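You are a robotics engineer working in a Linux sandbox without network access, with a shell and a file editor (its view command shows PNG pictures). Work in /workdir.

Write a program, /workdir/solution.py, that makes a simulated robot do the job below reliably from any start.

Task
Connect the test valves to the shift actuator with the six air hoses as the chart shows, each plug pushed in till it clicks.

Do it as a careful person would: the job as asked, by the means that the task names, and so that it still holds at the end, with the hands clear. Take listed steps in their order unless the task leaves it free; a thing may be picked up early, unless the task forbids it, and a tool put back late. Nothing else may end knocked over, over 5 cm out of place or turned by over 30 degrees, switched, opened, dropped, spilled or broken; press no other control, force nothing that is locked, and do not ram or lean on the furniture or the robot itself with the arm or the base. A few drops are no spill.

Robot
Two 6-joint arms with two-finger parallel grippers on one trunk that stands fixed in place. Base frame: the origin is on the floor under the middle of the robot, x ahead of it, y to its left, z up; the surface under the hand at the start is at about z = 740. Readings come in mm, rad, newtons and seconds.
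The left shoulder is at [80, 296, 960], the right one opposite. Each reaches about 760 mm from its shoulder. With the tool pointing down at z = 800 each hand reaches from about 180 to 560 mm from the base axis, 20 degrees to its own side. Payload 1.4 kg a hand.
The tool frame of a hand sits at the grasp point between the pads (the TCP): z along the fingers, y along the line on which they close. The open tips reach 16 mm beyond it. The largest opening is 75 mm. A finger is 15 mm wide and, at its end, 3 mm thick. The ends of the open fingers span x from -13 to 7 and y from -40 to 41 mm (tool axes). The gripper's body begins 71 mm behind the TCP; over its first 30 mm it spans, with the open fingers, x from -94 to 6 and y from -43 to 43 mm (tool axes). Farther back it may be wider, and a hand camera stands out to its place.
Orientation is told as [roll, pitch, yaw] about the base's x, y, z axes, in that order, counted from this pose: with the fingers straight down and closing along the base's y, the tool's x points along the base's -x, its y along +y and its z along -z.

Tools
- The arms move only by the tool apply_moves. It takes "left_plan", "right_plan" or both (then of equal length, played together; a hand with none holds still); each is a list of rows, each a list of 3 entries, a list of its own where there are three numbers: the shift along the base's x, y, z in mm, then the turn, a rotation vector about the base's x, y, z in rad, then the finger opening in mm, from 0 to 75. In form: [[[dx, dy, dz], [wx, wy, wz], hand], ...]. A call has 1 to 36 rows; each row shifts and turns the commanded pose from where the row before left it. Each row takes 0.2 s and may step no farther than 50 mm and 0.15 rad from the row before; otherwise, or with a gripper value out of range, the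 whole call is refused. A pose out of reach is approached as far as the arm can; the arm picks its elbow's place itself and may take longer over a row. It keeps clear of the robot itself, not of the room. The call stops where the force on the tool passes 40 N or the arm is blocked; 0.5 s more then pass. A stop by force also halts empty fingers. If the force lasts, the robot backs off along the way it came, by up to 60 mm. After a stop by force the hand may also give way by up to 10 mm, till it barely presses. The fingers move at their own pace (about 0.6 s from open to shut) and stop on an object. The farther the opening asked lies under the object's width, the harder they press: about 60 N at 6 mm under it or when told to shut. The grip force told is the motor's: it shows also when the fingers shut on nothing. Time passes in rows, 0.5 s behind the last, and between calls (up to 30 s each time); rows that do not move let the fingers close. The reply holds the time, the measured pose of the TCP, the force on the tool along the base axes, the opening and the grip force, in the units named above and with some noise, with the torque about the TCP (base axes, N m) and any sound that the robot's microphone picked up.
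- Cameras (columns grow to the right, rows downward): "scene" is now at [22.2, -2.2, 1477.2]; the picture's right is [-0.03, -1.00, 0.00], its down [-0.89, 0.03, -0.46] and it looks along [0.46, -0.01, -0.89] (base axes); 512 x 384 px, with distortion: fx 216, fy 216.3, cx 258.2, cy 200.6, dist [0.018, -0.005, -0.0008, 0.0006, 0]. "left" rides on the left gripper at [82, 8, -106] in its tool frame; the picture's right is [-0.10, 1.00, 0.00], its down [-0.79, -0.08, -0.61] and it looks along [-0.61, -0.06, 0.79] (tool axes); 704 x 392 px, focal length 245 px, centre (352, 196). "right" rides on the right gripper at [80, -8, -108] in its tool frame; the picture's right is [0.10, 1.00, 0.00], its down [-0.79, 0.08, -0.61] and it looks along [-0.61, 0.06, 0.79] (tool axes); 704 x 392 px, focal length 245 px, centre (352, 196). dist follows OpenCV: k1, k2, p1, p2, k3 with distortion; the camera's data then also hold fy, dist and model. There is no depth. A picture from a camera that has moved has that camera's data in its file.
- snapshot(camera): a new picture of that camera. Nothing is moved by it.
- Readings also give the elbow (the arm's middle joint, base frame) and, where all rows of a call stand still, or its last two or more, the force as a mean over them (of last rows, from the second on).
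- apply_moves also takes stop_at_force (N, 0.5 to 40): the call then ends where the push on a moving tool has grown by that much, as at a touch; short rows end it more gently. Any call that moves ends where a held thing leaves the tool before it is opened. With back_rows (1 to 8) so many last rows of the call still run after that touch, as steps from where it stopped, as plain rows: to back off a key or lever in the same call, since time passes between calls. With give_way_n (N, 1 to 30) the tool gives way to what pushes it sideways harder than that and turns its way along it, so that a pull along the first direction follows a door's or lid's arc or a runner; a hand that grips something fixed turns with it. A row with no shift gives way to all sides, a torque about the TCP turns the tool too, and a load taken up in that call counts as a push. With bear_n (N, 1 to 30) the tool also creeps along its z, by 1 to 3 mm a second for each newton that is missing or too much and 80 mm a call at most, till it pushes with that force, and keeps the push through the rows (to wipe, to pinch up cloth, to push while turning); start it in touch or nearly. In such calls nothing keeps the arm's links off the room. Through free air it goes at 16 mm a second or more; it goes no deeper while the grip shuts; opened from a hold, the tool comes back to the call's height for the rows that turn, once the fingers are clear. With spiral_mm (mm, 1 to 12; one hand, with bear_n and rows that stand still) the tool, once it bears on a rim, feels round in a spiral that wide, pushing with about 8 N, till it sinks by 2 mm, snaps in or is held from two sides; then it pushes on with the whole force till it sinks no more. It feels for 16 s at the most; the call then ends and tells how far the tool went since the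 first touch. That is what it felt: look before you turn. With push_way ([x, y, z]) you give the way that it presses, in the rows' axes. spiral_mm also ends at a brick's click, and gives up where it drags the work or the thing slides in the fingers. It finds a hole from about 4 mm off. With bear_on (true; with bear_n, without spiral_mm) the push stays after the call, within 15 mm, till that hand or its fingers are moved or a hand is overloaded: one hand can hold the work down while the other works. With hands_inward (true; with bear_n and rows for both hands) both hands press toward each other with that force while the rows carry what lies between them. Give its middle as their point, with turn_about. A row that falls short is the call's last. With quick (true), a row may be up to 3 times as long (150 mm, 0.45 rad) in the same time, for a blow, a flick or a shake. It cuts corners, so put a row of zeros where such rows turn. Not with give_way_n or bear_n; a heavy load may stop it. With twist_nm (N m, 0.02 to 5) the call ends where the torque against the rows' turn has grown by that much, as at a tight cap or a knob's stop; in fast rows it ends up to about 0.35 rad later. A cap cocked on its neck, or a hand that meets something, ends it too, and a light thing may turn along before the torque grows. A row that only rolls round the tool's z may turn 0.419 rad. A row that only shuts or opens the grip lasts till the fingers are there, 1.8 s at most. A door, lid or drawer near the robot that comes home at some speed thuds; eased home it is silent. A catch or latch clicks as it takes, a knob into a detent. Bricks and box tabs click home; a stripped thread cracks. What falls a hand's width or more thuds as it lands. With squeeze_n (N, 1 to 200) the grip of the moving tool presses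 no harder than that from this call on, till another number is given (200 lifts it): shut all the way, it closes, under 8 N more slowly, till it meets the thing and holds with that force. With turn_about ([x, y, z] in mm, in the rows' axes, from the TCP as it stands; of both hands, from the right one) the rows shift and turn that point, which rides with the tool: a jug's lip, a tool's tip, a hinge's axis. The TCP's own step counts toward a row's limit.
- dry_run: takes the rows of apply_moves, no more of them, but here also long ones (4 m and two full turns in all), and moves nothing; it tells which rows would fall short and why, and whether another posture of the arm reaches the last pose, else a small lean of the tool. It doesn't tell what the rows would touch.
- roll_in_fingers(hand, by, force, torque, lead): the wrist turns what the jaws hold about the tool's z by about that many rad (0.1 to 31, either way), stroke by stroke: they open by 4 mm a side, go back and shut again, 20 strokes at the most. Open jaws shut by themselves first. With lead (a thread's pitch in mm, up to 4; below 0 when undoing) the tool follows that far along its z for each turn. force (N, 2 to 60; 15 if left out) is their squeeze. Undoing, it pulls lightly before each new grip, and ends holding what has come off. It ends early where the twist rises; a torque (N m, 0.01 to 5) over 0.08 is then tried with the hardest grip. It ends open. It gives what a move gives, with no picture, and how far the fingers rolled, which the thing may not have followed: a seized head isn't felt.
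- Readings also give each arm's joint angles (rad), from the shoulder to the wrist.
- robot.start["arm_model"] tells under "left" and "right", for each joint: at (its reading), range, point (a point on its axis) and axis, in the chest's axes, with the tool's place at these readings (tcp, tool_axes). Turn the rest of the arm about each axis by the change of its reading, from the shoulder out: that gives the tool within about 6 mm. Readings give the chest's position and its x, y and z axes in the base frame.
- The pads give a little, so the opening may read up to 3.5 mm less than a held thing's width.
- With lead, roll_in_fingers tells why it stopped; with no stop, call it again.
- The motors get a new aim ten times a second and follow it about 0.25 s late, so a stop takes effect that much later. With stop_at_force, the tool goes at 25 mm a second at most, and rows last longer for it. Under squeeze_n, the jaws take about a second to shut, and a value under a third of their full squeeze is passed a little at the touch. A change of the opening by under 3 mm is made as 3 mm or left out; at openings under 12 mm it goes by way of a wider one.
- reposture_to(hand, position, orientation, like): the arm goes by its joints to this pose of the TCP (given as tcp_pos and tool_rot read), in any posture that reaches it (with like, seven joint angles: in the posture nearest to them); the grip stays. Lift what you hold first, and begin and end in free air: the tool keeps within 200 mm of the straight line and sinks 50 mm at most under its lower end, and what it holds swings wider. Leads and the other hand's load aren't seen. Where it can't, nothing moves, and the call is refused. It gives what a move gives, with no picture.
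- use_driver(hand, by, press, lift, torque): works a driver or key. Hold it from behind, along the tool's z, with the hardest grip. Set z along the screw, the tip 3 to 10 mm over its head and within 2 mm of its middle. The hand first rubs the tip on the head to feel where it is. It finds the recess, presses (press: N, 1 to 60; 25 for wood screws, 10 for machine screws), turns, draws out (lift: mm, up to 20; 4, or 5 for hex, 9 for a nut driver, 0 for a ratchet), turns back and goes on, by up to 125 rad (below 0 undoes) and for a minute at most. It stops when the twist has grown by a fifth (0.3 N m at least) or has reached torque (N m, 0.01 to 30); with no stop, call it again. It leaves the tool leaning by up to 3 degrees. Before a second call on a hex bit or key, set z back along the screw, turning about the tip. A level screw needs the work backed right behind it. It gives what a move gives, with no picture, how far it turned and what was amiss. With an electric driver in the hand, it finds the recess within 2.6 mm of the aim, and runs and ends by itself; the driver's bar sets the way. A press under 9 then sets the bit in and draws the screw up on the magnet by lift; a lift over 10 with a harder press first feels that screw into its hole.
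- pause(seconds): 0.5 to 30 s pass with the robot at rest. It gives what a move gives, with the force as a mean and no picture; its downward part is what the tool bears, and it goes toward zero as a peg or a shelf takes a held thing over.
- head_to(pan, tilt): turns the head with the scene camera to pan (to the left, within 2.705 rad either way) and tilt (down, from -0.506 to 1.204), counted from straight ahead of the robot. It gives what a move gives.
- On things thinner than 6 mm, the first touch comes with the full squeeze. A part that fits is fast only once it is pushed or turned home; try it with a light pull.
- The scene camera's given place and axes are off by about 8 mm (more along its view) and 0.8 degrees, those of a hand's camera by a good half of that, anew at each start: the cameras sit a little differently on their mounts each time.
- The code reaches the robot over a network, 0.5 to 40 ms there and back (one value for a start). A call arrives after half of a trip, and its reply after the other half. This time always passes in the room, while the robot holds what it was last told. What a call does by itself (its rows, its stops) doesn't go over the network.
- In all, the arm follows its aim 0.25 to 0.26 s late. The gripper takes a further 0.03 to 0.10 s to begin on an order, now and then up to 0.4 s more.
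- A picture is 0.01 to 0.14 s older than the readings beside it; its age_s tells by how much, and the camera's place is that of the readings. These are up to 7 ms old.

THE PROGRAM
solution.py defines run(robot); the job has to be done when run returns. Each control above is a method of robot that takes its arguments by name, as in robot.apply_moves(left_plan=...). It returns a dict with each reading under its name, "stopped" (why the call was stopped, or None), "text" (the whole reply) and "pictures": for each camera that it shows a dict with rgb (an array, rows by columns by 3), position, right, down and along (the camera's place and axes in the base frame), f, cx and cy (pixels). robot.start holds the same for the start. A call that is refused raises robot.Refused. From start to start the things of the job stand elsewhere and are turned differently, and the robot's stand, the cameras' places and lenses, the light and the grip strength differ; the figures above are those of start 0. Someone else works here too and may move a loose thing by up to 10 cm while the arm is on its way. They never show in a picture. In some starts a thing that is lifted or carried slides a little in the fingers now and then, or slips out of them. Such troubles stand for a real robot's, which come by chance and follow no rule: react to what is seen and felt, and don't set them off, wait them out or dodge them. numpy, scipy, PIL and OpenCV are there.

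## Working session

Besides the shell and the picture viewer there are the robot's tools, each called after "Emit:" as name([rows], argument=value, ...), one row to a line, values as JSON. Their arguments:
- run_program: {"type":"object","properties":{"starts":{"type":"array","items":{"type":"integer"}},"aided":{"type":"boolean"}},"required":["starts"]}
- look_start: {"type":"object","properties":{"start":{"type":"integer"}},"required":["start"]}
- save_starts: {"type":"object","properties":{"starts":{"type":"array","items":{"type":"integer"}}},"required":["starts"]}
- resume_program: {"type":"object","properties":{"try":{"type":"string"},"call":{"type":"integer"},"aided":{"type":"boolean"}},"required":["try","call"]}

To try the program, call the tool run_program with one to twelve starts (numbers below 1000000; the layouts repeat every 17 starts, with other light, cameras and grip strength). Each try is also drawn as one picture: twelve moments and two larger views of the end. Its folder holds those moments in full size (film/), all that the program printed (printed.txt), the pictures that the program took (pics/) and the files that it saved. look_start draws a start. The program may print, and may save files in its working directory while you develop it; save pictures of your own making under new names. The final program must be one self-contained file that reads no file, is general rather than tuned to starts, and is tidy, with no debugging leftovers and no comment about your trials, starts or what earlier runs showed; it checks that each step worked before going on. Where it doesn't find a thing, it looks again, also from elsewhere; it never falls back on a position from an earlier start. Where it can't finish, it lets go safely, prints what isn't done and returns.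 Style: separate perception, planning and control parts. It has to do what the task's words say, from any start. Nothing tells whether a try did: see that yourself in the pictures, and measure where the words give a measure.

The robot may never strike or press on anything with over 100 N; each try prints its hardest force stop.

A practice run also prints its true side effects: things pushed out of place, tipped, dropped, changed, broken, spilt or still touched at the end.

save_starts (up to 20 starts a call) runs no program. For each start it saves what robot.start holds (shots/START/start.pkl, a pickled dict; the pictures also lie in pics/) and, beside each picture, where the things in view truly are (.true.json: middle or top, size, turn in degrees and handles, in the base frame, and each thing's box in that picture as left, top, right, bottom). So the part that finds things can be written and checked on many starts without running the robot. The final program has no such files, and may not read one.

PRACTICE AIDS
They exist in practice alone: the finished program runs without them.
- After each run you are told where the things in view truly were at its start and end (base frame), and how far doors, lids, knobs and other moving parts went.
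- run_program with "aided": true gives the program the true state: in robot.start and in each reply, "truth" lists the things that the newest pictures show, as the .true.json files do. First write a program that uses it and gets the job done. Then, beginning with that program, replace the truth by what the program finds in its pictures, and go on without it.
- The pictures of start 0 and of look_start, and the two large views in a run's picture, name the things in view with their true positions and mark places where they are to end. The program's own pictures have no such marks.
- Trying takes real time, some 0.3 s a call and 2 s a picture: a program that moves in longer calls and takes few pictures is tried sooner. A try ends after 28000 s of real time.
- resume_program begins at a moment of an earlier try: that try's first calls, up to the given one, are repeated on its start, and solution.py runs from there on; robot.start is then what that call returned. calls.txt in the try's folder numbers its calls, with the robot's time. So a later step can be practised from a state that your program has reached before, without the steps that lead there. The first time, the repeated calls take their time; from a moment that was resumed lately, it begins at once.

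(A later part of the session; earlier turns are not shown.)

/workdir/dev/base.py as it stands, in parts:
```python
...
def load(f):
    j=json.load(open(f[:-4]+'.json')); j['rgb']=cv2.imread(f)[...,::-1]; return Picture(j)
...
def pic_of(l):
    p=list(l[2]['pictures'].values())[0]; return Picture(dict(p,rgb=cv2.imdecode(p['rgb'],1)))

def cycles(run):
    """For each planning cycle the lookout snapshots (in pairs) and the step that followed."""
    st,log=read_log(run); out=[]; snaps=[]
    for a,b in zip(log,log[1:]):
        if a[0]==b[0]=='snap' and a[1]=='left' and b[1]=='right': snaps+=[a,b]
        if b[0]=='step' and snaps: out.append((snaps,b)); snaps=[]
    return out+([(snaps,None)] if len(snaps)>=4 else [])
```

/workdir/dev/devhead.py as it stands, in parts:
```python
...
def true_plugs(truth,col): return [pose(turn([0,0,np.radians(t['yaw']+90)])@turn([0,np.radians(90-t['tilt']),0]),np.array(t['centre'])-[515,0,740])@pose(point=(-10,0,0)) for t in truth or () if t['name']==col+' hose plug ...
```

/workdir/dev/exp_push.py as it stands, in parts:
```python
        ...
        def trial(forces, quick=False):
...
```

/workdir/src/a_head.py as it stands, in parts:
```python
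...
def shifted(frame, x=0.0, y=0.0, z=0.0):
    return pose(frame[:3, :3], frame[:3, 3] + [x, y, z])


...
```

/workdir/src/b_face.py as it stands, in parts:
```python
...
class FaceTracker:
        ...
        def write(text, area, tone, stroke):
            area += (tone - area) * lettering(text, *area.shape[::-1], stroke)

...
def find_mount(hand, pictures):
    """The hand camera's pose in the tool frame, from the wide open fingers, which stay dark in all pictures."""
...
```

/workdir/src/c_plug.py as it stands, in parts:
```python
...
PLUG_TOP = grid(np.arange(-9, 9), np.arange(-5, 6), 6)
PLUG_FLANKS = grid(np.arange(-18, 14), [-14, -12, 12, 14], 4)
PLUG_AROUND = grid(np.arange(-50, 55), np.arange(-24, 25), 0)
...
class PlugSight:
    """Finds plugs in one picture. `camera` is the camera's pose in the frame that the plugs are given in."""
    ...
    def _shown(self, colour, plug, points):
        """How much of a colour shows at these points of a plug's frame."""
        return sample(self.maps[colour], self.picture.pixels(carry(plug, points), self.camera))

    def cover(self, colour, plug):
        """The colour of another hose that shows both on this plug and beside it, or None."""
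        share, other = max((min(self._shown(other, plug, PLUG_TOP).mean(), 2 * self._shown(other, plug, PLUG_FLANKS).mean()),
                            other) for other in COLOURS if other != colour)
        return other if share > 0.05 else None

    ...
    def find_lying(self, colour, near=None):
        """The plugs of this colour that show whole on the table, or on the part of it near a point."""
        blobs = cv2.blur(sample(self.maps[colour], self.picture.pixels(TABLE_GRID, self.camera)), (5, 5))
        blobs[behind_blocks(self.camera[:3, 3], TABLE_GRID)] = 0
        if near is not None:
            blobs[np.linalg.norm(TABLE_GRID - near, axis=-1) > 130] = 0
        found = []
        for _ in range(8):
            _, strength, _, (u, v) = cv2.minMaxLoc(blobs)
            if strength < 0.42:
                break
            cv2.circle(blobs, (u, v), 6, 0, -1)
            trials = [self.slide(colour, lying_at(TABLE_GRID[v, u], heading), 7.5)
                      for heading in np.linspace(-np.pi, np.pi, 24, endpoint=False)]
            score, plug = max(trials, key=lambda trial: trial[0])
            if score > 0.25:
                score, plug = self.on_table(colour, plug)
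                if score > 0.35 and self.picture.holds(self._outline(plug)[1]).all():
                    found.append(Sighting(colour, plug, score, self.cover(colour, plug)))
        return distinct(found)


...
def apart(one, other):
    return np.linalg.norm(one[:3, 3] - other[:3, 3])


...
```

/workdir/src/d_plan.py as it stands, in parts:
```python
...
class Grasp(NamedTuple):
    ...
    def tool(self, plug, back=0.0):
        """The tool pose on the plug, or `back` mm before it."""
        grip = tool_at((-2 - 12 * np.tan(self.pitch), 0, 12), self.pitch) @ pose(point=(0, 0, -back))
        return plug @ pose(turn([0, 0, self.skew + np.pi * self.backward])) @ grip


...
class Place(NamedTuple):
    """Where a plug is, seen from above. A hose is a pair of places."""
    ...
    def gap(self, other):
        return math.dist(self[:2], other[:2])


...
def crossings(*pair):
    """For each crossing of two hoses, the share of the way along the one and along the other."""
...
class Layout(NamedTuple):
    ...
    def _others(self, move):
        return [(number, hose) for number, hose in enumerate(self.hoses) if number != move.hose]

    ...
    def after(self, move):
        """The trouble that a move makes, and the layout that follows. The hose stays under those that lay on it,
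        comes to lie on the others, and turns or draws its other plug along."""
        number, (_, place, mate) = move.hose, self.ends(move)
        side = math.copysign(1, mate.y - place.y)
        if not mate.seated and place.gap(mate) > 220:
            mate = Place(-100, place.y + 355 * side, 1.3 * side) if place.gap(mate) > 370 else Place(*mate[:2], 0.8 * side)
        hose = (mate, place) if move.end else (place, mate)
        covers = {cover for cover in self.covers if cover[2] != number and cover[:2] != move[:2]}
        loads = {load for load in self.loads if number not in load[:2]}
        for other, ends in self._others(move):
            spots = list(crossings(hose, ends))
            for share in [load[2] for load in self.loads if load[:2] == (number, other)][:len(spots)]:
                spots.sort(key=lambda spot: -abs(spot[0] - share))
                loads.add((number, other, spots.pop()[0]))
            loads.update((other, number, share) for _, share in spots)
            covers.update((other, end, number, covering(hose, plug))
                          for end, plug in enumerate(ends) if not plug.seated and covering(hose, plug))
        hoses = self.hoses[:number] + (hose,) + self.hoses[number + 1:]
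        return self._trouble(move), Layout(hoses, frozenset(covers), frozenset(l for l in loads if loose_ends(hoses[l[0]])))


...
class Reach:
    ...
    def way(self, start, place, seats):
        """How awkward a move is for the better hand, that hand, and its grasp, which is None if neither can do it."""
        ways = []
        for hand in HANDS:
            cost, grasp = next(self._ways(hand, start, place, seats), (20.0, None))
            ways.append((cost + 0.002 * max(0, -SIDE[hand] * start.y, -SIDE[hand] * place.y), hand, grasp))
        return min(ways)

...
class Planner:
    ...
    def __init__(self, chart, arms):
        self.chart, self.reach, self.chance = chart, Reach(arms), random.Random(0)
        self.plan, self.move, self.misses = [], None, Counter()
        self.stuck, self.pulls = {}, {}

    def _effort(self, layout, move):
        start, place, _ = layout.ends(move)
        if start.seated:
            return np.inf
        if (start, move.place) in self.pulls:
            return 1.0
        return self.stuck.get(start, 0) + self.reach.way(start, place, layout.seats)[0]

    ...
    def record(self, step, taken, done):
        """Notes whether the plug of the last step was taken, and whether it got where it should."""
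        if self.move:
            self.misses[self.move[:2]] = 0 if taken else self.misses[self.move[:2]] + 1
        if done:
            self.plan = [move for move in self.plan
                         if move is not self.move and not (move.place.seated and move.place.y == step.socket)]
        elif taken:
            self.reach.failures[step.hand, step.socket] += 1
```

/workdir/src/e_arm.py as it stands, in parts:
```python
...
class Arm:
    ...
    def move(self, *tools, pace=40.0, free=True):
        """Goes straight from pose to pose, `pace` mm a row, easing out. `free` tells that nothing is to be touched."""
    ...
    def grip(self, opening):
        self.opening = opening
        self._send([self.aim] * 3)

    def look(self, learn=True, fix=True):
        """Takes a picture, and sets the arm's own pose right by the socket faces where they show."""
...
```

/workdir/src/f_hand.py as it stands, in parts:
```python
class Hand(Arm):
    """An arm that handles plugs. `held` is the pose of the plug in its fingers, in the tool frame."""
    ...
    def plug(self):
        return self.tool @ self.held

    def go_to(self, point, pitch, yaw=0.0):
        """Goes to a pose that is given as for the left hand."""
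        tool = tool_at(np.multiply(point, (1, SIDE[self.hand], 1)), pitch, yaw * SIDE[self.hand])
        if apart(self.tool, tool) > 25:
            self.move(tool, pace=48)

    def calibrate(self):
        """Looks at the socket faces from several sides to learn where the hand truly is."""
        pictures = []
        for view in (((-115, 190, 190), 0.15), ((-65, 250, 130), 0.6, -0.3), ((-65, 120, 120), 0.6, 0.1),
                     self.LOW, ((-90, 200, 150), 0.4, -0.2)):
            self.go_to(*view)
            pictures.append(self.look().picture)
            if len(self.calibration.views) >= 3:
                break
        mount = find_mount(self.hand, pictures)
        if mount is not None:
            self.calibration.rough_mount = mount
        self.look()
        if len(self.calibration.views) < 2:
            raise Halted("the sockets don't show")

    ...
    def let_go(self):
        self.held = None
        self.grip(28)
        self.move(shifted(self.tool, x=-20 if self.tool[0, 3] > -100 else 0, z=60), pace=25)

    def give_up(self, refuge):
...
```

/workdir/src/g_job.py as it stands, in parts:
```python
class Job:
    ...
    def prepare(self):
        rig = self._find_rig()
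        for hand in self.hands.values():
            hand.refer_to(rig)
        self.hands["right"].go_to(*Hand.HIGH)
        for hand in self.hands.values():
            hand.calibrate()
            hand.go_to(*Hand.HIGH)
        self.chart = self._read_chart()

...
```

View /workdir/v/m.png

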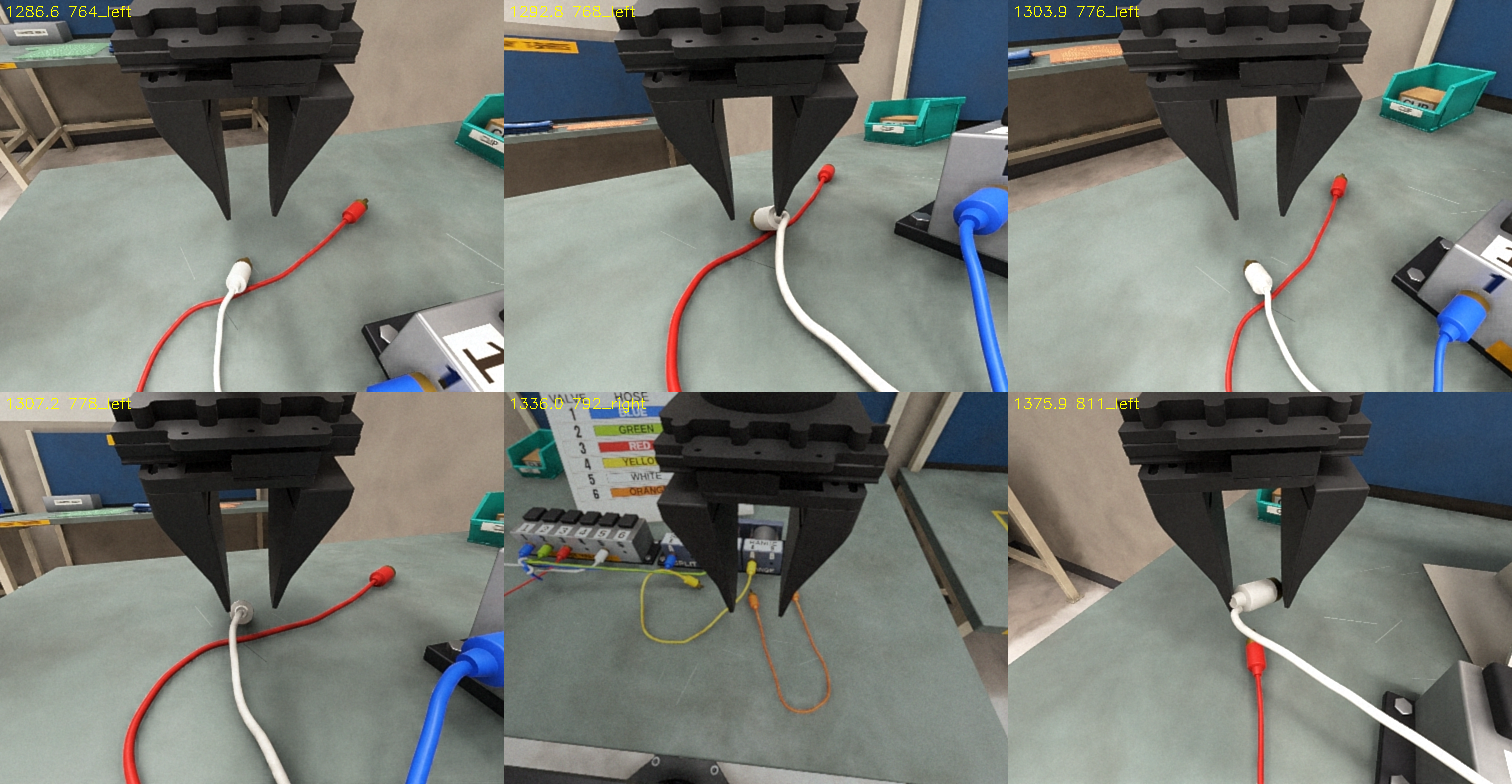

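```bash
cd /workdir && python - <<'EOF'
p='/workdir/src/d_plan.py'; s=open(p).read()
a=s.index('        number, (_, place, mate) = move.hose'); b=s.index('            covers.update((other')
s=s[:a]+'''        number, (start, place, mate) = move.hose, self.ends(move)
        side = math.copysign(1, mate.y - place.y)
        if not mate.seated and place.gap(mate) > 220:
            mate = Place(-100, place.y + 355 * side, 1.3 * side) if place.gap(mate) > 370 else Place(*mate[:2], 0.8 * side)
        hose = (mate, place) if move.end else (place, mate)
        covers = {cover for cover in self.covers if cover[2] != number and cover[:2] != move[:2]}
        loads = {load for load in self.loads if load[1] != number or start.gap(place) < 120}
        for other, ends in self._others(move):
            lasting = sum(load[:2] in ((number, other), (other, number)) for load in loads)
            spots = sorted(crossings(hose, ends), reverse=not move.end)
            loads.update((other, number, share) for _, share in spots[lasting:])
'''+s[b:]
s=s.replace("self.plan, self.move, self.misses = [], None, Counter()","self.plan, self.move, self.misses, self.laid = [], None, Counter(), Counter()")
s=s.replace("        return self.stuck.get(start, 0) + self.reach.way(start, place, layout.seats)[0]","        again = 0 if place.seated else 0.7 * self.laid[move[:2]]\n        return again + self.stuck.get(start, 0) + self.reach.way(start, place, layout.seats)[0]")
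s=s.replace("""0 if taken else self.misses[self.move[:2]] + 1
""","""0 if taken else self.misses[self.move[:2]] + 1
            self.laid[self.move[:2]] += done
""")
open(p,'w').write(s)

p='/workdir/src/f_hand.py'; s=open(p).read()
a=s.index('        mount = find_mount'); b=s.index('        if mount is not None')
s=s[:a]+'''        self.go_to(*self.REAR)
        mount = find_mount(self.hand, [*pictures, self.look(fix=False).picture])
'''+s[b:]
s=s.replace('''to learn where the hand truly is."""''','''to learn where the hand truly is,
        and at the fingers, also with the bare table behind them, to learn how its camera sits."""''')
s=s.replace('''        self.held = None
        self.grip(28)
        self.move(shifted(self.tool, x=-20 if self.tool[0, 3] > -100 else 0, z=60), pace=25)
''','''        """Opens just enough to clear the plug, and wider on the way up, lest it stay wedged across the fingers."""
        self.held, back = None, -10 if self.tool[0, 3] > -100 else 0
        self.grip(28)
        self.move(shifted(self.tool, x=back, z=25), pace=25)
        self.opening = 45
        self.move(shifted(self.tool, x=back, z=35), pace=25)
''')
open(p,'w').write(s)

p='/workdir/src/g_job.py'; s=open(p).read()
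s=s.replace('''            hand.calibrate()
            hand.go_to(*Hand.HIGH)
''','''            hand.calibrate()
''')
open(p,'w').write(s)

p='/workdir/src/c_plug.py'; s=open(p).read()
s=s.replace('''    def cover(self, colour, plug):''','''    def _lead(self, colour, plug):
        """How clearly a hose leaves the plug's tail, which tells it from the tip where that is hidden."""
        return self._shown(colour, plug, PLUG_WAKE).max(0).mean()

    def cover(self, colour, plug):''')
s=s.replace('''            score, plug = max(trials, key=lambda trial: trial[0])
''','''            score, plug = max(trials, key=lambda trial: trial[0] + LEAD * self._lead(colour, trial[1]))
''')
s=s.replace('''PLUG_FLANKS =''','''LEAD = 0.25
PLUG_WAKE = np.array([[(x, share * (x + 12), -4) for x in range(-55, -28, 3)] for share in np.linspace(-0.5, 0.5, 21)])
PLUG_FLANKS =''')
open(p,'w').write(s)
EOF
cat > dev/t68.py <<'EOF'
exec(open('/workdir/dev/base.py').read())
res={0:Counter(),.25:Counter(),.5:Counter()}
for run,a,b in (('032_start20',9,24),('032_start32',4,26),('030_start14',8,20),('030_start15',6,18)):
    for snaps,st in cycles(run)[a:b:2]:
        for l in snaps[2:4]:
            s=PlugSight(pic_of(l),l[6])
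            for col in ('yellow','white','green','blue'):
                T=[t for t in true_plugs(l[2].get('truth'),col) if t[2,3]<25]
                if not T: continue
                for LEAD in res:
                    for x in s.find_lying(col):
                        t=min(T,key=lambda t:apart(t,x.plug))
                        if apart(t,x.plug)<25: res[LEAD][col,'ok' if t[:3,0]@x.plug[:3,0]>.9 else 'flip' if t[:3,0]@x.plug[:3,0]<0 else 'off']+=1
for k,v in res.items(): print(k,sorted(v.items()))
EOF
python dev/t68.py
```

```text
0 [(('blue', 'off'), 1), (('blue', 'ok'), 17), (('green', 'flip'), 1), (('green', 'off'), 5), (('green', 'ok'), 18), (('white', 'flip'), 8), (('white', 'off'), 2), (('white', 'ok'), 35), (('yellow', 'flip'), 10), (('yellow', 'off'), 2), (('yellow', 'ok'), 40)]
0.25 [(('blue', 'off'), 1), (('blue', 'ok'), 17), (('green', 'flip'), 1), (('green', 'off'), 5), (('green', 'ok'), 17), (('white', 'flip'), 6), (('white', 'off'), 3), (('white', 'ok'), 36), (('yellow', 'flip'), 2), (('yellow', 'ok'), 47)]
0.5 [(('blue', 'off'), 1), (('blue', 'ok'), 17), (('green', 'flip'), 1), (('green', 'off'), 5), (('green', 'ok'), 17), (('white', 'flip'), 4), (('white', 'off'), 3), (('white', 'ok'), 33), (('yellow', 'flip'), 2), (('yellow', 'ok'), 47)]
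```

Emit:
save_starts(starts=[49,66,83,100,117,134,151,168,185,202,219,236])

```text
shots/49: start.pkl, pics/000_scene.true.json, pics/000_right.true.json, pics/000_left.true.json
shots/66: start.pkl, pics/000_scene.true.json, pics/000_right.true.json, pics/000_left.true.json
shots/83: start.pkl, pics/000_scene.true.json, pics/000_right.true.json, pics/000_left.true.json
shots/100: start.pkl, pics/000_scene.true.json, pics/000_right.true.json, pics/000_left.true.json
shots/117: start.pkl, pics/000_scene.true.json, pics/000_right.true.json, pics/000_left.true.json
shots/134: start.pkl, pics/000_scene.true.json, pics/000_right.true.json, pics/000_left.true.json
shots/151: start.pkl, pics/000_scene.true.json, pics/000_right.true.json, pics/000_left.true.json
shots/168: start.pkl, pics/000_scene.true.json, pics/000_right.true.json, pics/000_left.true.json
shots/185: start.pkl, pics/000_scene.true.json, pics/000_right.true.json, pics/000_left.true.json
shots/202: start.pkl, pics/000_scene.true.json, pics/000_right.true.json, pics/000_left.true.json
shots/219: start.pkl, pics/000_scene.true.json, pics/000_right.true.json, pics/000_left.true.json
shots/236: start.pkl, pics/000_scene.true.json, pics/000_right.true.json, pics/000_left.true.json
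```

```bash
cd /workdir && wc -l src/*.py && cat src/a_head.py && cat src/d_plan.py
```

```text
   107 src/a_head.py
   222 src/b_face.py
   107 src/b_rig.py
   307 src/c_plug.py
    71 src/c_trail.py
   448 src/d_plan.py
   238 src/e_arm.py
   261 src/f_hand.py
   178 src/g_job.py
  1939 total
"""Connects the test valves to the shift actuator with six air hoses, as the chart shows.

Lengths are in mm, angles in rad, poses are 4x4 matrices in the base frame unless named otherwise.
The rig's frame lies on the table under the socket faces, midway between the two blocks:
x points into the sockets, y to the left, z up.
"""
import math
import random
from collections import Counter
from contextlib import suppress
from dataclasses import dataclass, replace
from functools import cache
from itertools import accumulate, chain, product
from typing import NamedTuple

import cv2
import numpy as np
from scipy import ndimage
from scipy.optimize import linear_sum_assignment
from scipy.spatial.transform import Rotation

# ======================================================================================
# Geometry
# ======================================================================================

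HANDS = ("left", "right")
SIDE = {"left": 1, "right": -1}
TOOL_DOWN = np.diag([-1.0, 1.0, -1.0])
TABLE_Z = 740.0

VALVES = {1: 250.0, 2: 210.0, 3: 170.0, 4: 130.0, 5: 90.0, 6: 50.0}
PORTS = {"SPLIT A": -51.0, "SPLIT B": -89.0, "GEAR A": -131.0, "GEAR B": -169.0,
         "RANGE A": -211.0, "RANGE B": -249.0}
SOCKETS = (*VALVES.values(), *PORTS.values())
SOCKET_Z = 40.0
RIG_HALF_WIDTH = 292.0
TABLE_EDGE = -322.0


def unit(v):
    return np.asarray(v, float) / np.linalg.norm(v)


def turn(rotvec):
    return cv2.Rodrigues(np.asarray(rotvec, float))[0]


def rotvec_of(matrix):
    axis = (matrix - matrix.T)[[2, 0, 1], [1, 2, 0]]
    size = math.hypot(*axis)
    return axis * math.atan2(size, matrix.trace() - 1) / size if size > 1e-12 else cv2.Rodrigues(matrix)[0].ravel()


def pose(axes=np.eye(3), point=(0, 0, 0)):
    result = np.eye(4)
    result[:3, :3], result[:3, 3] = axes, point
    return result


def inverse(frame):
    return pose(frame[:3, :3].T, -frame[:3, :3].T @ frame[:3, 3])


def carry(frame, points):
    return np.asarray(points, float) @ frame[:3, :3].T + frame[:3, 3]


def nudged(frame, step):
    """The frame shifted by step[:3] and turned about its own origin by step[3:], in its parent's axes."""
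    return pose(turn(step[3:]) @ frame[:3, :3], frame[:3, 3] + step[:3])


def step_between(start, end):
    return np.r_[end[:3, 3] - start[:3, 3], rotvec_of(end[:3, :3] @ start[:3, :3].T)]


def shifted(frame, x=0.0, y=0.0, z=0.0):
    return pose(frame[:3, :3], frame[:3, 3] + [x, y, z])


def tool_at(point, pitch, yaw=0.0):
    """A tool pose with the fingers raised forward from straight down by `pitch`."""
    return pose(turn([0, 0, yaw]) @ turn([0, -pitch, 0]) @ TOOL_DOWN, point)


def grid(xs, ys, z):
    """Points in a level plane, a row for each y."""
    return np.stack(np.broadcast_arrays(*np.meshgrid(xs, ys), z), -1).astype(float)


def robust_fit(misfit, start, spread, outlier, centre=None, rounds=6):
    """Gauss-Newton fit. misfit(x) is in standard deviations and counts less beyond `outlier`;
    x is drawn toward `centre` within `spread`. Returns x and the information matrix of the data."""
    x = np.array(start, float)
    spread = np.asarray(spread, float)
    centre = x.copy() if centre is None else centre
    for _ in range(rounds):
        error = misfit(x)
        slopes = np.array([(misfit(x + d) - error) / d.sum() for d in np.diag(spread * 1e-3)]).T
        weighted = slopes.T / (1 + (error / outlier) ** 2)
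        information = weighted @ slopes
        change = np.linalg.solve(information + np.diag(spread ** -2), weighted @ error + (x - centre) / spread ** 2)
        x -= change
        if np.max(np.abs(change / spread)) < 1e-3:
            break
    return x, information



# ======================================================================================
# Planning
# ======================================================================================

HOSE_LENGTH = 410.0
PUSHING_PITCH = 0.55


def ramp(value, low, high):
    return min(max((value - low) / (high - low), 0.0), 1.0)


class Grasp(NamedTuple):
    """How the fingers take a plug: raised by `pitch`, and turned from its axis by `skew`, which closing takes out."""
    pitch: float
    skew: float = 0.0
    backward: bool = False

    @property
    def opening(self):
        return 25 + 16 * abs(self.skew)

    def tool(self, plug, back=0.0):
        """The tool pose on the plug, or `back` mm before it."""
        grip = tool_at((-2 - 12 * np.tan(self.pitch), 0, 12), self.pitch) @ pose(point=(0, 0, -back))
        return plug @ pose(turn([0, 0, self.skew + np.pi * self.backward])) @ grip


PUSHING_GRASPS = [Grasp(PUSHING_PITCH, skew) for skew in (0, 0.25, -0.25)]
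HOSE_GRASPS = [Grasp(0.0), Grasp(0.0, backward=True)]
CARRYING_GRASPS = [Grasp(PUSHING_PITCH), Grasp(0.3), *HOSE_GRASPS]
CARRYING_GRASPS += [Grasp(pitch, skew) for skew in (0.25, -0.25, 0.5, -0.5) for pitch in (0.3, 0.0)]
# Points on the front and rear edges of the fingers and between them; y is in halves of their outer width.
FINGER_HULL = np.array([(x, y, 16 - up) for up in range(0, 90, 6) for x in (-13 - 0.69 * up, 7)
                        for y in np.linspace(-1, 1, 5)])


def landings(clutter):
    """Offsets in a plug's frame at which shut fingers can come down past the hoses round it, the best first;
    none where open fingers have room."""
    x, y = PLUG_AROUND[..., 0], PLUG_AROUND[..., 1]

    def blocked(along, across, half_width):
        return clutter[(np.abs(x - along - 2) < 14) & (np.abs(y - across) < half_width)].mean()

    if blocked(0, 0, 19) < 0.02:
        return []
    offsets = [(along, across) for along in (0, 12, -12, 22, -22, 33, -33) for across in (0, 11, -11)]
    return sorted(offsets, key=lambda at: 300 * blocked(*at, 7) + 100 * blocked(at[0], 0, 8) + abs(at[0]) + abs(at[1]))


def flank(clutter):
    """The side of a plug, 1 for its left or -1, against which another hose lies; 0 if there is none."""
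    x, y = PLUG_AROUND[..., 0], PLUG_AROUND[..., 1]
    left, right = (clutter[(np.abs(x - 2) < 16) & (np.abs(y - 11 * side) < 5)].mean() for side in (1, -1))
    return np.sign(left - right) * (abs(left - right) > 0.08)


class Place(NamedTuple):
    """Where a plug is, seen from above. A hose is a pair of places."""
    x: float
    y: float
    heading: float = 0.0
    seated: bool = False

    @property
    def frame(self):
        return lying_at(self, self.heading)

    def gap(self, other):
        return math.dist(self[:2], other[:2])


class Move(NamedTuple):
    hose: int
    end: int
    place: Place


# Places for laying a plug aside: close before the faces, inside the bows of fitted hoses, or behind these bows.
REAR_PLACES = [Place(-175, y) for y in range(-360, 361, 60)]
SPARE_PLACES = [Place(-58, y) for y in range(-410, 411, 20)] + REAR_PLACES


@cache
def obstacles(grasp, place):
    """The sockets whose plugs would be in the way of fingers at this place, or None if the rig itself is."""
    x, y, z = carry(grasp.tool(place.frame), FINGER_HULL * [1, grasp.opening / 2 + 5, 1]).T
    if ((x > 0) & (np.abs(y) < 275) & (z < 72) | (x > -10) & (np.abs(y) < RIG_HALF_WIDTH) & (z < 11)).any():
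        return None
    near = y[(x > SEATED_X - 18) & (np.abs(z - SOCKET_Z) < 10)]
    return {socket for socket in SOCKETS if (np.abs(near - socket) < 12).any()}


@cache
def course(hose):
    """Points on the table along which a hose lies: a bow between its plugs that takes up its length."""
    share = np.linspace(0, 1, 46)[:, None]
    weights = np.hstack([(1 - share) ** 3, 3 * share * (1 - share) ** 2, 3 * share ** 2 * (1 - share), share ** 3])
    tails = -np.array([(np.cos(end.heading), np.sin(end.heading)) for end in hose])
    roots = np.array([end[:2] for end in hose]) + 19 * tails
    inward = (roots[::-1] - roots) * 0.25 * ramp(math.dist(*roots), 100, 300)
    bows = weights @ np.array([[roots[0], *(roots + inward + bulge * tails), roots[1]] for bulge in range(20, 300, 14)])
    return bows[np.abs(np.linalg.norm(np.diff(bows, axis=1), axis=2).sum(1) - HOSE_LENGTH).argmin()]


@cache
def covering(hose, place):
    """From 0 to 1, how likely the hose and a plug at this place lie on one another."""
    return ramp(np.linalg.norm(course(hose) - place[:2], axis=1).min(), 40, 15)


@cache
def crowding(hose, place):
    """From 0 to 1, how much a hose's plugs, and its ends that stand off their sockets, hinder fingers at this place."""
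    gaps = [end.gap(place) for end in hose]
    gaps += [np.linalg.norm(part - place[:2], axis=1).min()
             for end, part in zip(hose, (course(hose)[:7], course(hose)[-7:])) if end.seated]
    return ramp(min(gaps), 38, 18)


@cache
def crossings(*pair):
    """For each crossing of two hoses, the share of the way along the one and along the other."""
    one, other = (course(hose)[::3] @ [1, 1j] for hose in pair)

    def straddled(path, points):
        return np.diff((np.diff(path).conj()[:, None] * (points - path[:-1, None])).imag > 0)

    return ((np.argwhere(straddled(one, other) & straddled(other, one).T) + 0.5) / (len(one) - 1)).tolist()


@cache
def encloses(hose, place):
    """Whether a place lies inside the bow of a fitted hose."""
    return cv2.pointPolygonTest(np.float32(course(hose)), (min(place.x, -45.0), place.y), False) > 0


def loose_ends(hose):
    return 2 - hose[0].seated - hose[1].seated


def passes_mate(start, place, mate):
    return (start.y - mate.y) * (place.y - mate.y) < 0


class Layout(NamedTuple):
    """All hoses; for each covered plug (hose, end, the hose on it, how likely that is);
    and for each crossing (the lower hose, the upper one, the share of the way along the lower one)."""
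    hoses: tuple
    covers: frozenset
    loads: frozenset

    @property
    def seats(self):
        return {end.y for hose in self.hoses for end in hose if end.seated}

    def ends(self, move):
        """Where the plug of a move is, where it comes to lie as its springy hose turns it, and where its mate is."""
        start, mate, place = self.hoses[move.hose][move.end], self.hoses[move.hose][1 - move.end], move.place
        heading = math.copysign(0.3 * round(3 * ramp(abs(place.y - mate.y), 70, 330)), place.y - mate.y)
        return start, place if place.seated else Place(place.x, place.y, heading), mate

    def _others(self, move):
        return [(number, hose) for number, hose in enumerate(self.hoses) if number != move.hose]

    def _hindrance(self, move, place, mate):
        """How hard it is to get the fingers round the plug of a move at this place."""
        return max(*(crowding(hose, place) for _, hose in self._others(move)), ramp(place.gap(mate), 45, 25))

    def _drag(self, move, start, place, mate):
        """How much a move drags the hoses that cross its own, or hooks round them."""
        trouble, travel = 0.0, start.gap(place)
        for lower, upper, share in self.loads:
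            if upper == move.hose:
                trouble += 0.1 * loose_ends(self.hoses[lower]) * ramp(travel, 50, 250)
            elif lower == move.hose:
                load, weight = self.hoses[upper], 1 - abs(share - move.end)
                if loose_ends(load):
                    trouble += (1 + 1.5 * loose_ends(load)) * ramp(weight * (travel + 40), 20, 110)
                else:
                    hooked = encloses(load, start) != encloses(load, place)
                    trouble += 0.2 * weight + hooked * (0.3 + 2 * ramp(place.gap(mate), 260, 340))
        return trouble

    def _trouble(self, move):
        start, place, mate = self.ends(move)
        span = place.gap(mate)
        trouble = 3 * self._hindrance(move, start, mate) + self._drag(move, start, place, mate)
        trouble += 3 * sum(cover[3] for cover in self.covers if cover[:2] == move[:2])
        if not place.seated:
            trouble += 1 + 3 * self._hindrance(move, place, mate) + sum(covering(hose, place) for _, hose in self._others(move))
            trouble += 10 * ramp(span, 330, 380) + 10 * ramp(start.gap(place), 45, 25)
            trouble += ramp(place.x, -60, -170) * (0.3 + 3 * ramp(abs(place.y - mate.y), 220, 100))
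        if passes_mate(start, place, mate):
            trouble += 0.4 if mate.seated else 3
        if not mate.seated:
            trouble += ramp(span, 120, 400) + ramp(span, 60, 30)
        return trouble

    def after(self, move):
        """The trouble that a move makes, and the layout that follows. The hose stays under those that lay on it,
        comes to lie on the others, and turns or draws its other plug along."""
        number, (start, place, mate) = move.hose, self.ends(move)
        side = math.copysign(1, mate.y - place.y)
        if not mate.seated and place.gap(mate) > 220:
            mate = Place(-100, place.y + 355 * side, 1.3 * side) if place.gap(mate) > 370 else Place(*mate[:2], 0.8 * side)
        hose = (mate, place) if move.end else (place, mate)
        covers = {cover for cover in self.covers if cover[2] != number and cover[:2] != move[:2]}
        loads = {load for load in self.loads if load[1] != number or start.gap(place) < 120}
        for other, ends in self._others(move):
            lasting = sum(load[:2] in ((number, other), (other, number)) for load in loads)
            spots = sorted(crossings(hose, ends), reverse=not move.end)
            loads.update((other, number, share) for _, share in spots[lasting:])
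            covers.update((other, end, number, covering(hose, plug))
                          for end, plug in enumerate(ends) if not plug.seated and covering(hose, plug))
        hoses = self.hoses[:number] + (hose,) + self.hoses[number + 1:]
        return self._trouble(move), Layout(hoses, frozenset(covers), frozenset(l for l in loads if loose_ends(hoses[l[0]])))


@dataclass
class Step:
    """One plug is taken up and brought to `target`: into a socket, or else to a better place on the table.
    Should it not get there, it is laid down at `refuge`. Where there is a `hold`, the plug is drawn along
    by its hose, and that point of the hose is what goes to `target`."""
    sighting: Sighting
    hand: str
    grasp: Grasp
    target: np.ndarray
    refuge: np.ndarray | None = None
    socket: float | None = None
    over_mate: bool = False
    misses: int = 0
    hold: np.ndarray | None = None


class Reach:
    """Tells which hand can make a move, and how."""

    def __init__(self, arms):
        self.arms, self.failures = arms, Counter()

    @cache
    def _gets_to(self, hand, grasp, place):
        return all(self.arms[hand].reaches(grasp.tool(place.frame, back)) for back in (0, 55))

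    def takes(self, hand, grasp, place, seats):
        blocking = obstacles(grasp, place)
        return blocking is not None and blocking.isdisjoint(seats) and self._gets_to(hand, grasp, place)

    @cache
    def roll(self, hand, socket):
        """How far this hand has to lean over to push a plug into the socket, or None if it can't."""
        rolls = (-SIDE[hand] * roll for roll in (0.0, 0.15, 0.3))
        return next((roll for roll in rolls
                     if self.arms[hand].reaches(Grasp(PUSHING_PITCH).tool(seated_at(socket, roll)), 0.95)), None)

    def _ways(self, hand, start, place, seats):
        """The grasps with which this hand can make a move, the usual ones first, and how awkward each is."""
        if not place.seated:
            for grasp in CARRYING_GRASPS:
                if self.takes(hand, grasp, start, seats) and self.takes(hand, grasp._replace(skew=0.0), place, seats):
                    yield abs(grasp.skew), grasp
        elif (roll := self.roll(hand, place.y)) is not None:
            for grasp in PUSHING_GRASPS:
                if self.takes(hand, grasp, start, seats):
                    yield 2 * abs(grasp.skew) + 1.5 * abs(roll) + 0.6 * self.failures[hand, place.y], grasp

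    def way(self, start, place, seats):
        """How awkward a move is for the better hand, that hand, and its grasp, which is None if neither can do it."""
        ways = []
        for hand in HANDS:
            cost, grasp = next(self._ways(hand, start, place, seats), (20.0, None))
            ways.append((cost + 0.002 * max(0, -SIDE[hand] * start.y, -SIDE[hand] * place.y), hand, grasp))
        return min(ways)

    def pull(self, sighting, place, mate, seats, skipped):
        """The step that draws a plug toward a place by the nearest part of its hose that can be taken, or None."""
        points, way = sighting.trail.points @ [1, 1j], complex(*place[:2]) - complex(*sighting.plug[:2, 3])
        holds = [at for at in range(20, min(len(points) - 6, 260), 8) if sighting.trail.free[at]]
        for at in holds[skipped:] + holds[:skipped]:
            here, along = points[at], points[at - 6] - points[at + 6]
            there = complex(*place[:2]) + (at + 18) * way / abs(way)
            hold, swing = Place(here.real, here.imag, np.angle(along)), np.clip(np.angle(-way / along), -1, 1)
            for share, turning in product((1, 0.75, 0.5), (swing, 0)):
                end = here + share * (there - here)
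                goal = Place(end.real, end.imag, hold.heading + turning)
                if mate.seated and goal.gap(mate) > HOSE_LENGTH - at - 10:
                    continue
                for hand, grasp in product(HANDS[::1 if hold.y > 0 else -1], HOSE_GRASPS):
                    if self.takes(hand, grasp, hold, seats) and self.takes(hand, grasp, goal, seats):
                        return Step(sighting, hand, grasp, goal.frame, hold=hold.frame)
        return None


class Planner:
    """Finds an order in which upper hoses go first and no fitted hose comes to cover a loose plug,
    with few plugs laid aside on the way."""

    ROUNDS = 600

    def __init__(self, chart, arms):
        self.chart, self.reach, self.chance = chart, Reach(arms), random.Random(0)
        self.plan, self.move, self.misses, self.laid = [], None, Counter(), Counter()
        self.stuck, self.pulls = {}, {}

    def _effort(self, layout, move):
        start, place, _ = layout.ends(move)
        if start.seated:
            return np.inf
        if (start, move.place) in self.pulls:
            return 1.0
        again = 0 if place.seated else 0.7 * self.laid[move[:2]]
        return again + self.stuck.get(start, 0) + self.reach.way(start, place, layout.seats)[0]

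    def _cost(self, layout, plan, limit, known):
        """The trouble that a whole plan makes; counting ends once it passes `limit`."""
        cost = 0.4 * (self.misses[plan[0][:2]] > 0)
        for move in plan:
            if (layout, move) not in known:
                trouble, result = layout.after(move)
                known[layout, move] = trouble + self._effort(layout, move), result
            trouble, layout = known[layout, move]
            cost += trouble
            if cost > limit:
                break
        return cost

    def _varied(self, plan):
        """The plan with one move put elsewhere, a plug laid aside more, less or differently, or two ends swapped."""
        plan, choose, kind = list(plan), self.chance.choice, self.chance.random()
        index = choose(range(len(plan)))
        move = plan[index]
        if kind < 0.35:
            plan.insert(choose(range(len(plan))), plan.pop(index))
        elif kind < 0.45:
            own = [other for other in plan if other.hose == move.hose]
            plan = [other for other in plan if other.hose != move.hose]
            if kind < 0.4 and len({other.end for other in own}) == 2:
                own = [other._replace(end=1 - other.end) for other in own if other.place.seated]
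                self.chance.shuffle(own)
            index = choose((index, choose(range(len(plan) + 1))))
            plan[index:index] = own
        elif move.place.seated:
            plan.insert(choose(range(index + 1)), move._replace(place=choose(SPARE_PLACES)))
        else:
            plan[index:index + 1] = [move._replace(place=choose(SPARE_PLACES))] * (kind < 0.8)
        return plan

    def _improved(self, layout, plan, known):
        """The cheapest plan that is met with while this one is varied, at first freely, then more and more strictly."""
        best = cost, plan = self._cost(layout, plan, np.inf, known), plan
        for slack in np.geomspace(0.8, 0.05, self.ROUNDS * len(plan)):
            trial, limit = self._varied(plan), cost + slack * self.chance.expovariate(1)
            if (trial_cost := self._cost(layout, trial, limit, known)) < limit:
                cost, plan = trial_cost, trial
                best = min(best, (cost, plan))
        return best

    def _survey(self, loose, seated):
        """The layout, the sighting for each loose (hose, end), and the moves that bring these straight to sockets."""
        hoses, sightings, moves, colours = [], {}, [], list(self.chart)
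        for number, (colour, sockets) in enumerate(self.chart.items()):
            own = sorted((sighting for sighting in loose if sighting.colour == colour), key=lambda s: -s.plug[1, 3])
            free = [y for y in sockets if y not in seated]
            if len(own) == 1:
                free.sort(key=lambda y: abs(y - own[0].plug[1, 3]))
            places = {y: Place(SEATED_X, y, 0, True) for y in sockets}
            for y, sighting in zip(free, own):
                moves.append(Move(number, sockets.index(y), places[y]))
                sightings[moves[-1][:2]] = sighting
                places[y] = Place(*sighting.plug[:2, 3].round().tolist(), round(heading_of(sighting.plug), 2))
            places.update({y: Place(-250, places[sum(sockets) - y].y + math.copysign(80, y)) for y in free[len(own):]})
            hoses.append(tuple(places.values()))
        covers = {(*end, colours.index(sighting.cover), 1.0) for end, sighting in sightings.items() if sighting.cover}
        loads = {(number, colours.index(upper), abs(end - at / HOSE_LENGTH))
                 for (number, end), sighting in sightings.items() for at, upper in sighting.trail.loads
                 if at < HOSE_LENGTH / (1.9 if (number, 1 - end) in sightings else 1)}
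        return Layout(tuple(hoses), frozenset(covers), frozenset(loads)), sightings, moves

    def _find_stuck(self, layout, sightings):
        """Notes the plugs that are hidden, boxed in or missed again and again, and how they can be drawn out."""
        self.stuck, self.pulls = {}, {}
        for (number, end), sighting in sightings.items():
            start, mate, misses = layout.hoses[number][end], layout.hoses[number][1 - end], self.misses[number, end]
            boxed = not any(self.reach.takes(*way, start, layout.seats) for way in product(HANDS, CARRYING_GRASPS))
            if boxed or not sighting.score or misses % 3 == 2:
                self.stuck[start] = 10.0
                self.pulls.update({(start, place): pull for place in REAR_PLACES if 60 < start.gap(place) < 300
                                   and (pull := self.reach.pull(sighting, place, mate, layout.seats, 2 * misses))})
                note("stuck", sighting.colour, start, "boxed" * boxed, len(self.pulls))  #dev

    def _refuge(self, layout, move, hand):
        """The best place near its socket for a plug that doesn't go in."""
        fitted = layout.after(move)[1]
        spares = sorted((move._replace(place=place) for place in SPARE_PLACES),
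                        key=lambda spare: fitted.after(spare)[0] + abs(spare.place.y - move.place.y) / 60)
        places = (fitted.ends(spare)[1] for spare in spares)
        return next((place.frame for place in places if self.reach.takes(hand, Grasp(PUSHING_PITCH), place, layout.seats)), None)

    def _step(self, layout, move, sighting):
        start, place, mate = layout.ends(move)
        _, hand, grasp = self.reach.way(start, place, layout.seats)
        if (start, move.place) in self.pulls or not (grasp and sighting.score):
            return self.pulls.get((start, move.place))
        step = Step(sighting, hand, grasp, place.frame, over_mate=passes_mate(start, place, mate), misses=self.misses[move[:2]])
        if place.seated:
            step.socket, step.refuge = place.y, self._refuge(layout, move, hand)
            step.target = seated_at(place.y, self.reach.roll(hand, place.y))
        return step

    def _finishing(self, sighting):
        """The step that pushes home a plug which stands in its socket."""
        socket, self.move = sighting.socket, None
        hand = min(HANDS, key=lambda hand: (self.reach.roll(hand, socket) is None, -SIDE[hand] * socket))
        return Step(sighting, hand, Grasp(PUSHING_PITCH), seated_at(socket, self.reach.roll(hand, socket) or 0), socket=socket)

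    def next_step(self, loose, seated):
        """The first step of the best plan for these plugs that are not home yet, or None if there is none."""
        for sighting in loose:
            if sighting.socket is not None:
                return self._finishing(sighting)
        layout, sightings, direct = self._survey(loose, seated)
        if not direct:
            return None
        self._find_stuck(layout, sightings)
        direct.sort(key=lambda move: abs(move.place.y - layout.hoses[move.hose][move.end].y))
        kept = [move if move[:2] in sightings else move._replace(end=1 - move.end) for move in self.plan]
        fits, known = {move.place for move in kept if move.place.seated} == {move.place for move in direct}, {}
        cost, self.plan = min(self._improved(layout, plan, known) for plan in ([kept] if fits else [direct] * 2) + [direct])
        note("plan", float(cost), " ".join(f"{list(self.chart)[n][0].upper()}{'lr'[e]}{'' if p.seated else '~' if p.x > -100 else '_'}{p.y:.0f}" for n, e, p in self.plan), "|", " ".join(f"{list(self.chart)[l][0]}<{list(self.chart)[u][0]}{s:.1f}" for l, u, s in sorted(layout.loads)))  #dev
        for self.move in self.plan:
            if step := self._step(layout, self.move, sightings[self.move[:2]]):
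                return step
        return None

    def record(self, step, taken, done):
        """Notes whether the plug of the last step was taken, and whether it got where it should."""
        if self.move:
            self.misses[self.move[:2]] = 0 if taken else self.misses[self.move[:2]] + 1
            self.laid[self.move[:2]] += done
        if done:
            self.plan = [move for move in self.plan
                         if move is not self.move and not (move.place.seated and move.place.y == step.socket)]
        elif taken:
            self.reach.failures[step.hand, step.socket] += 1
```

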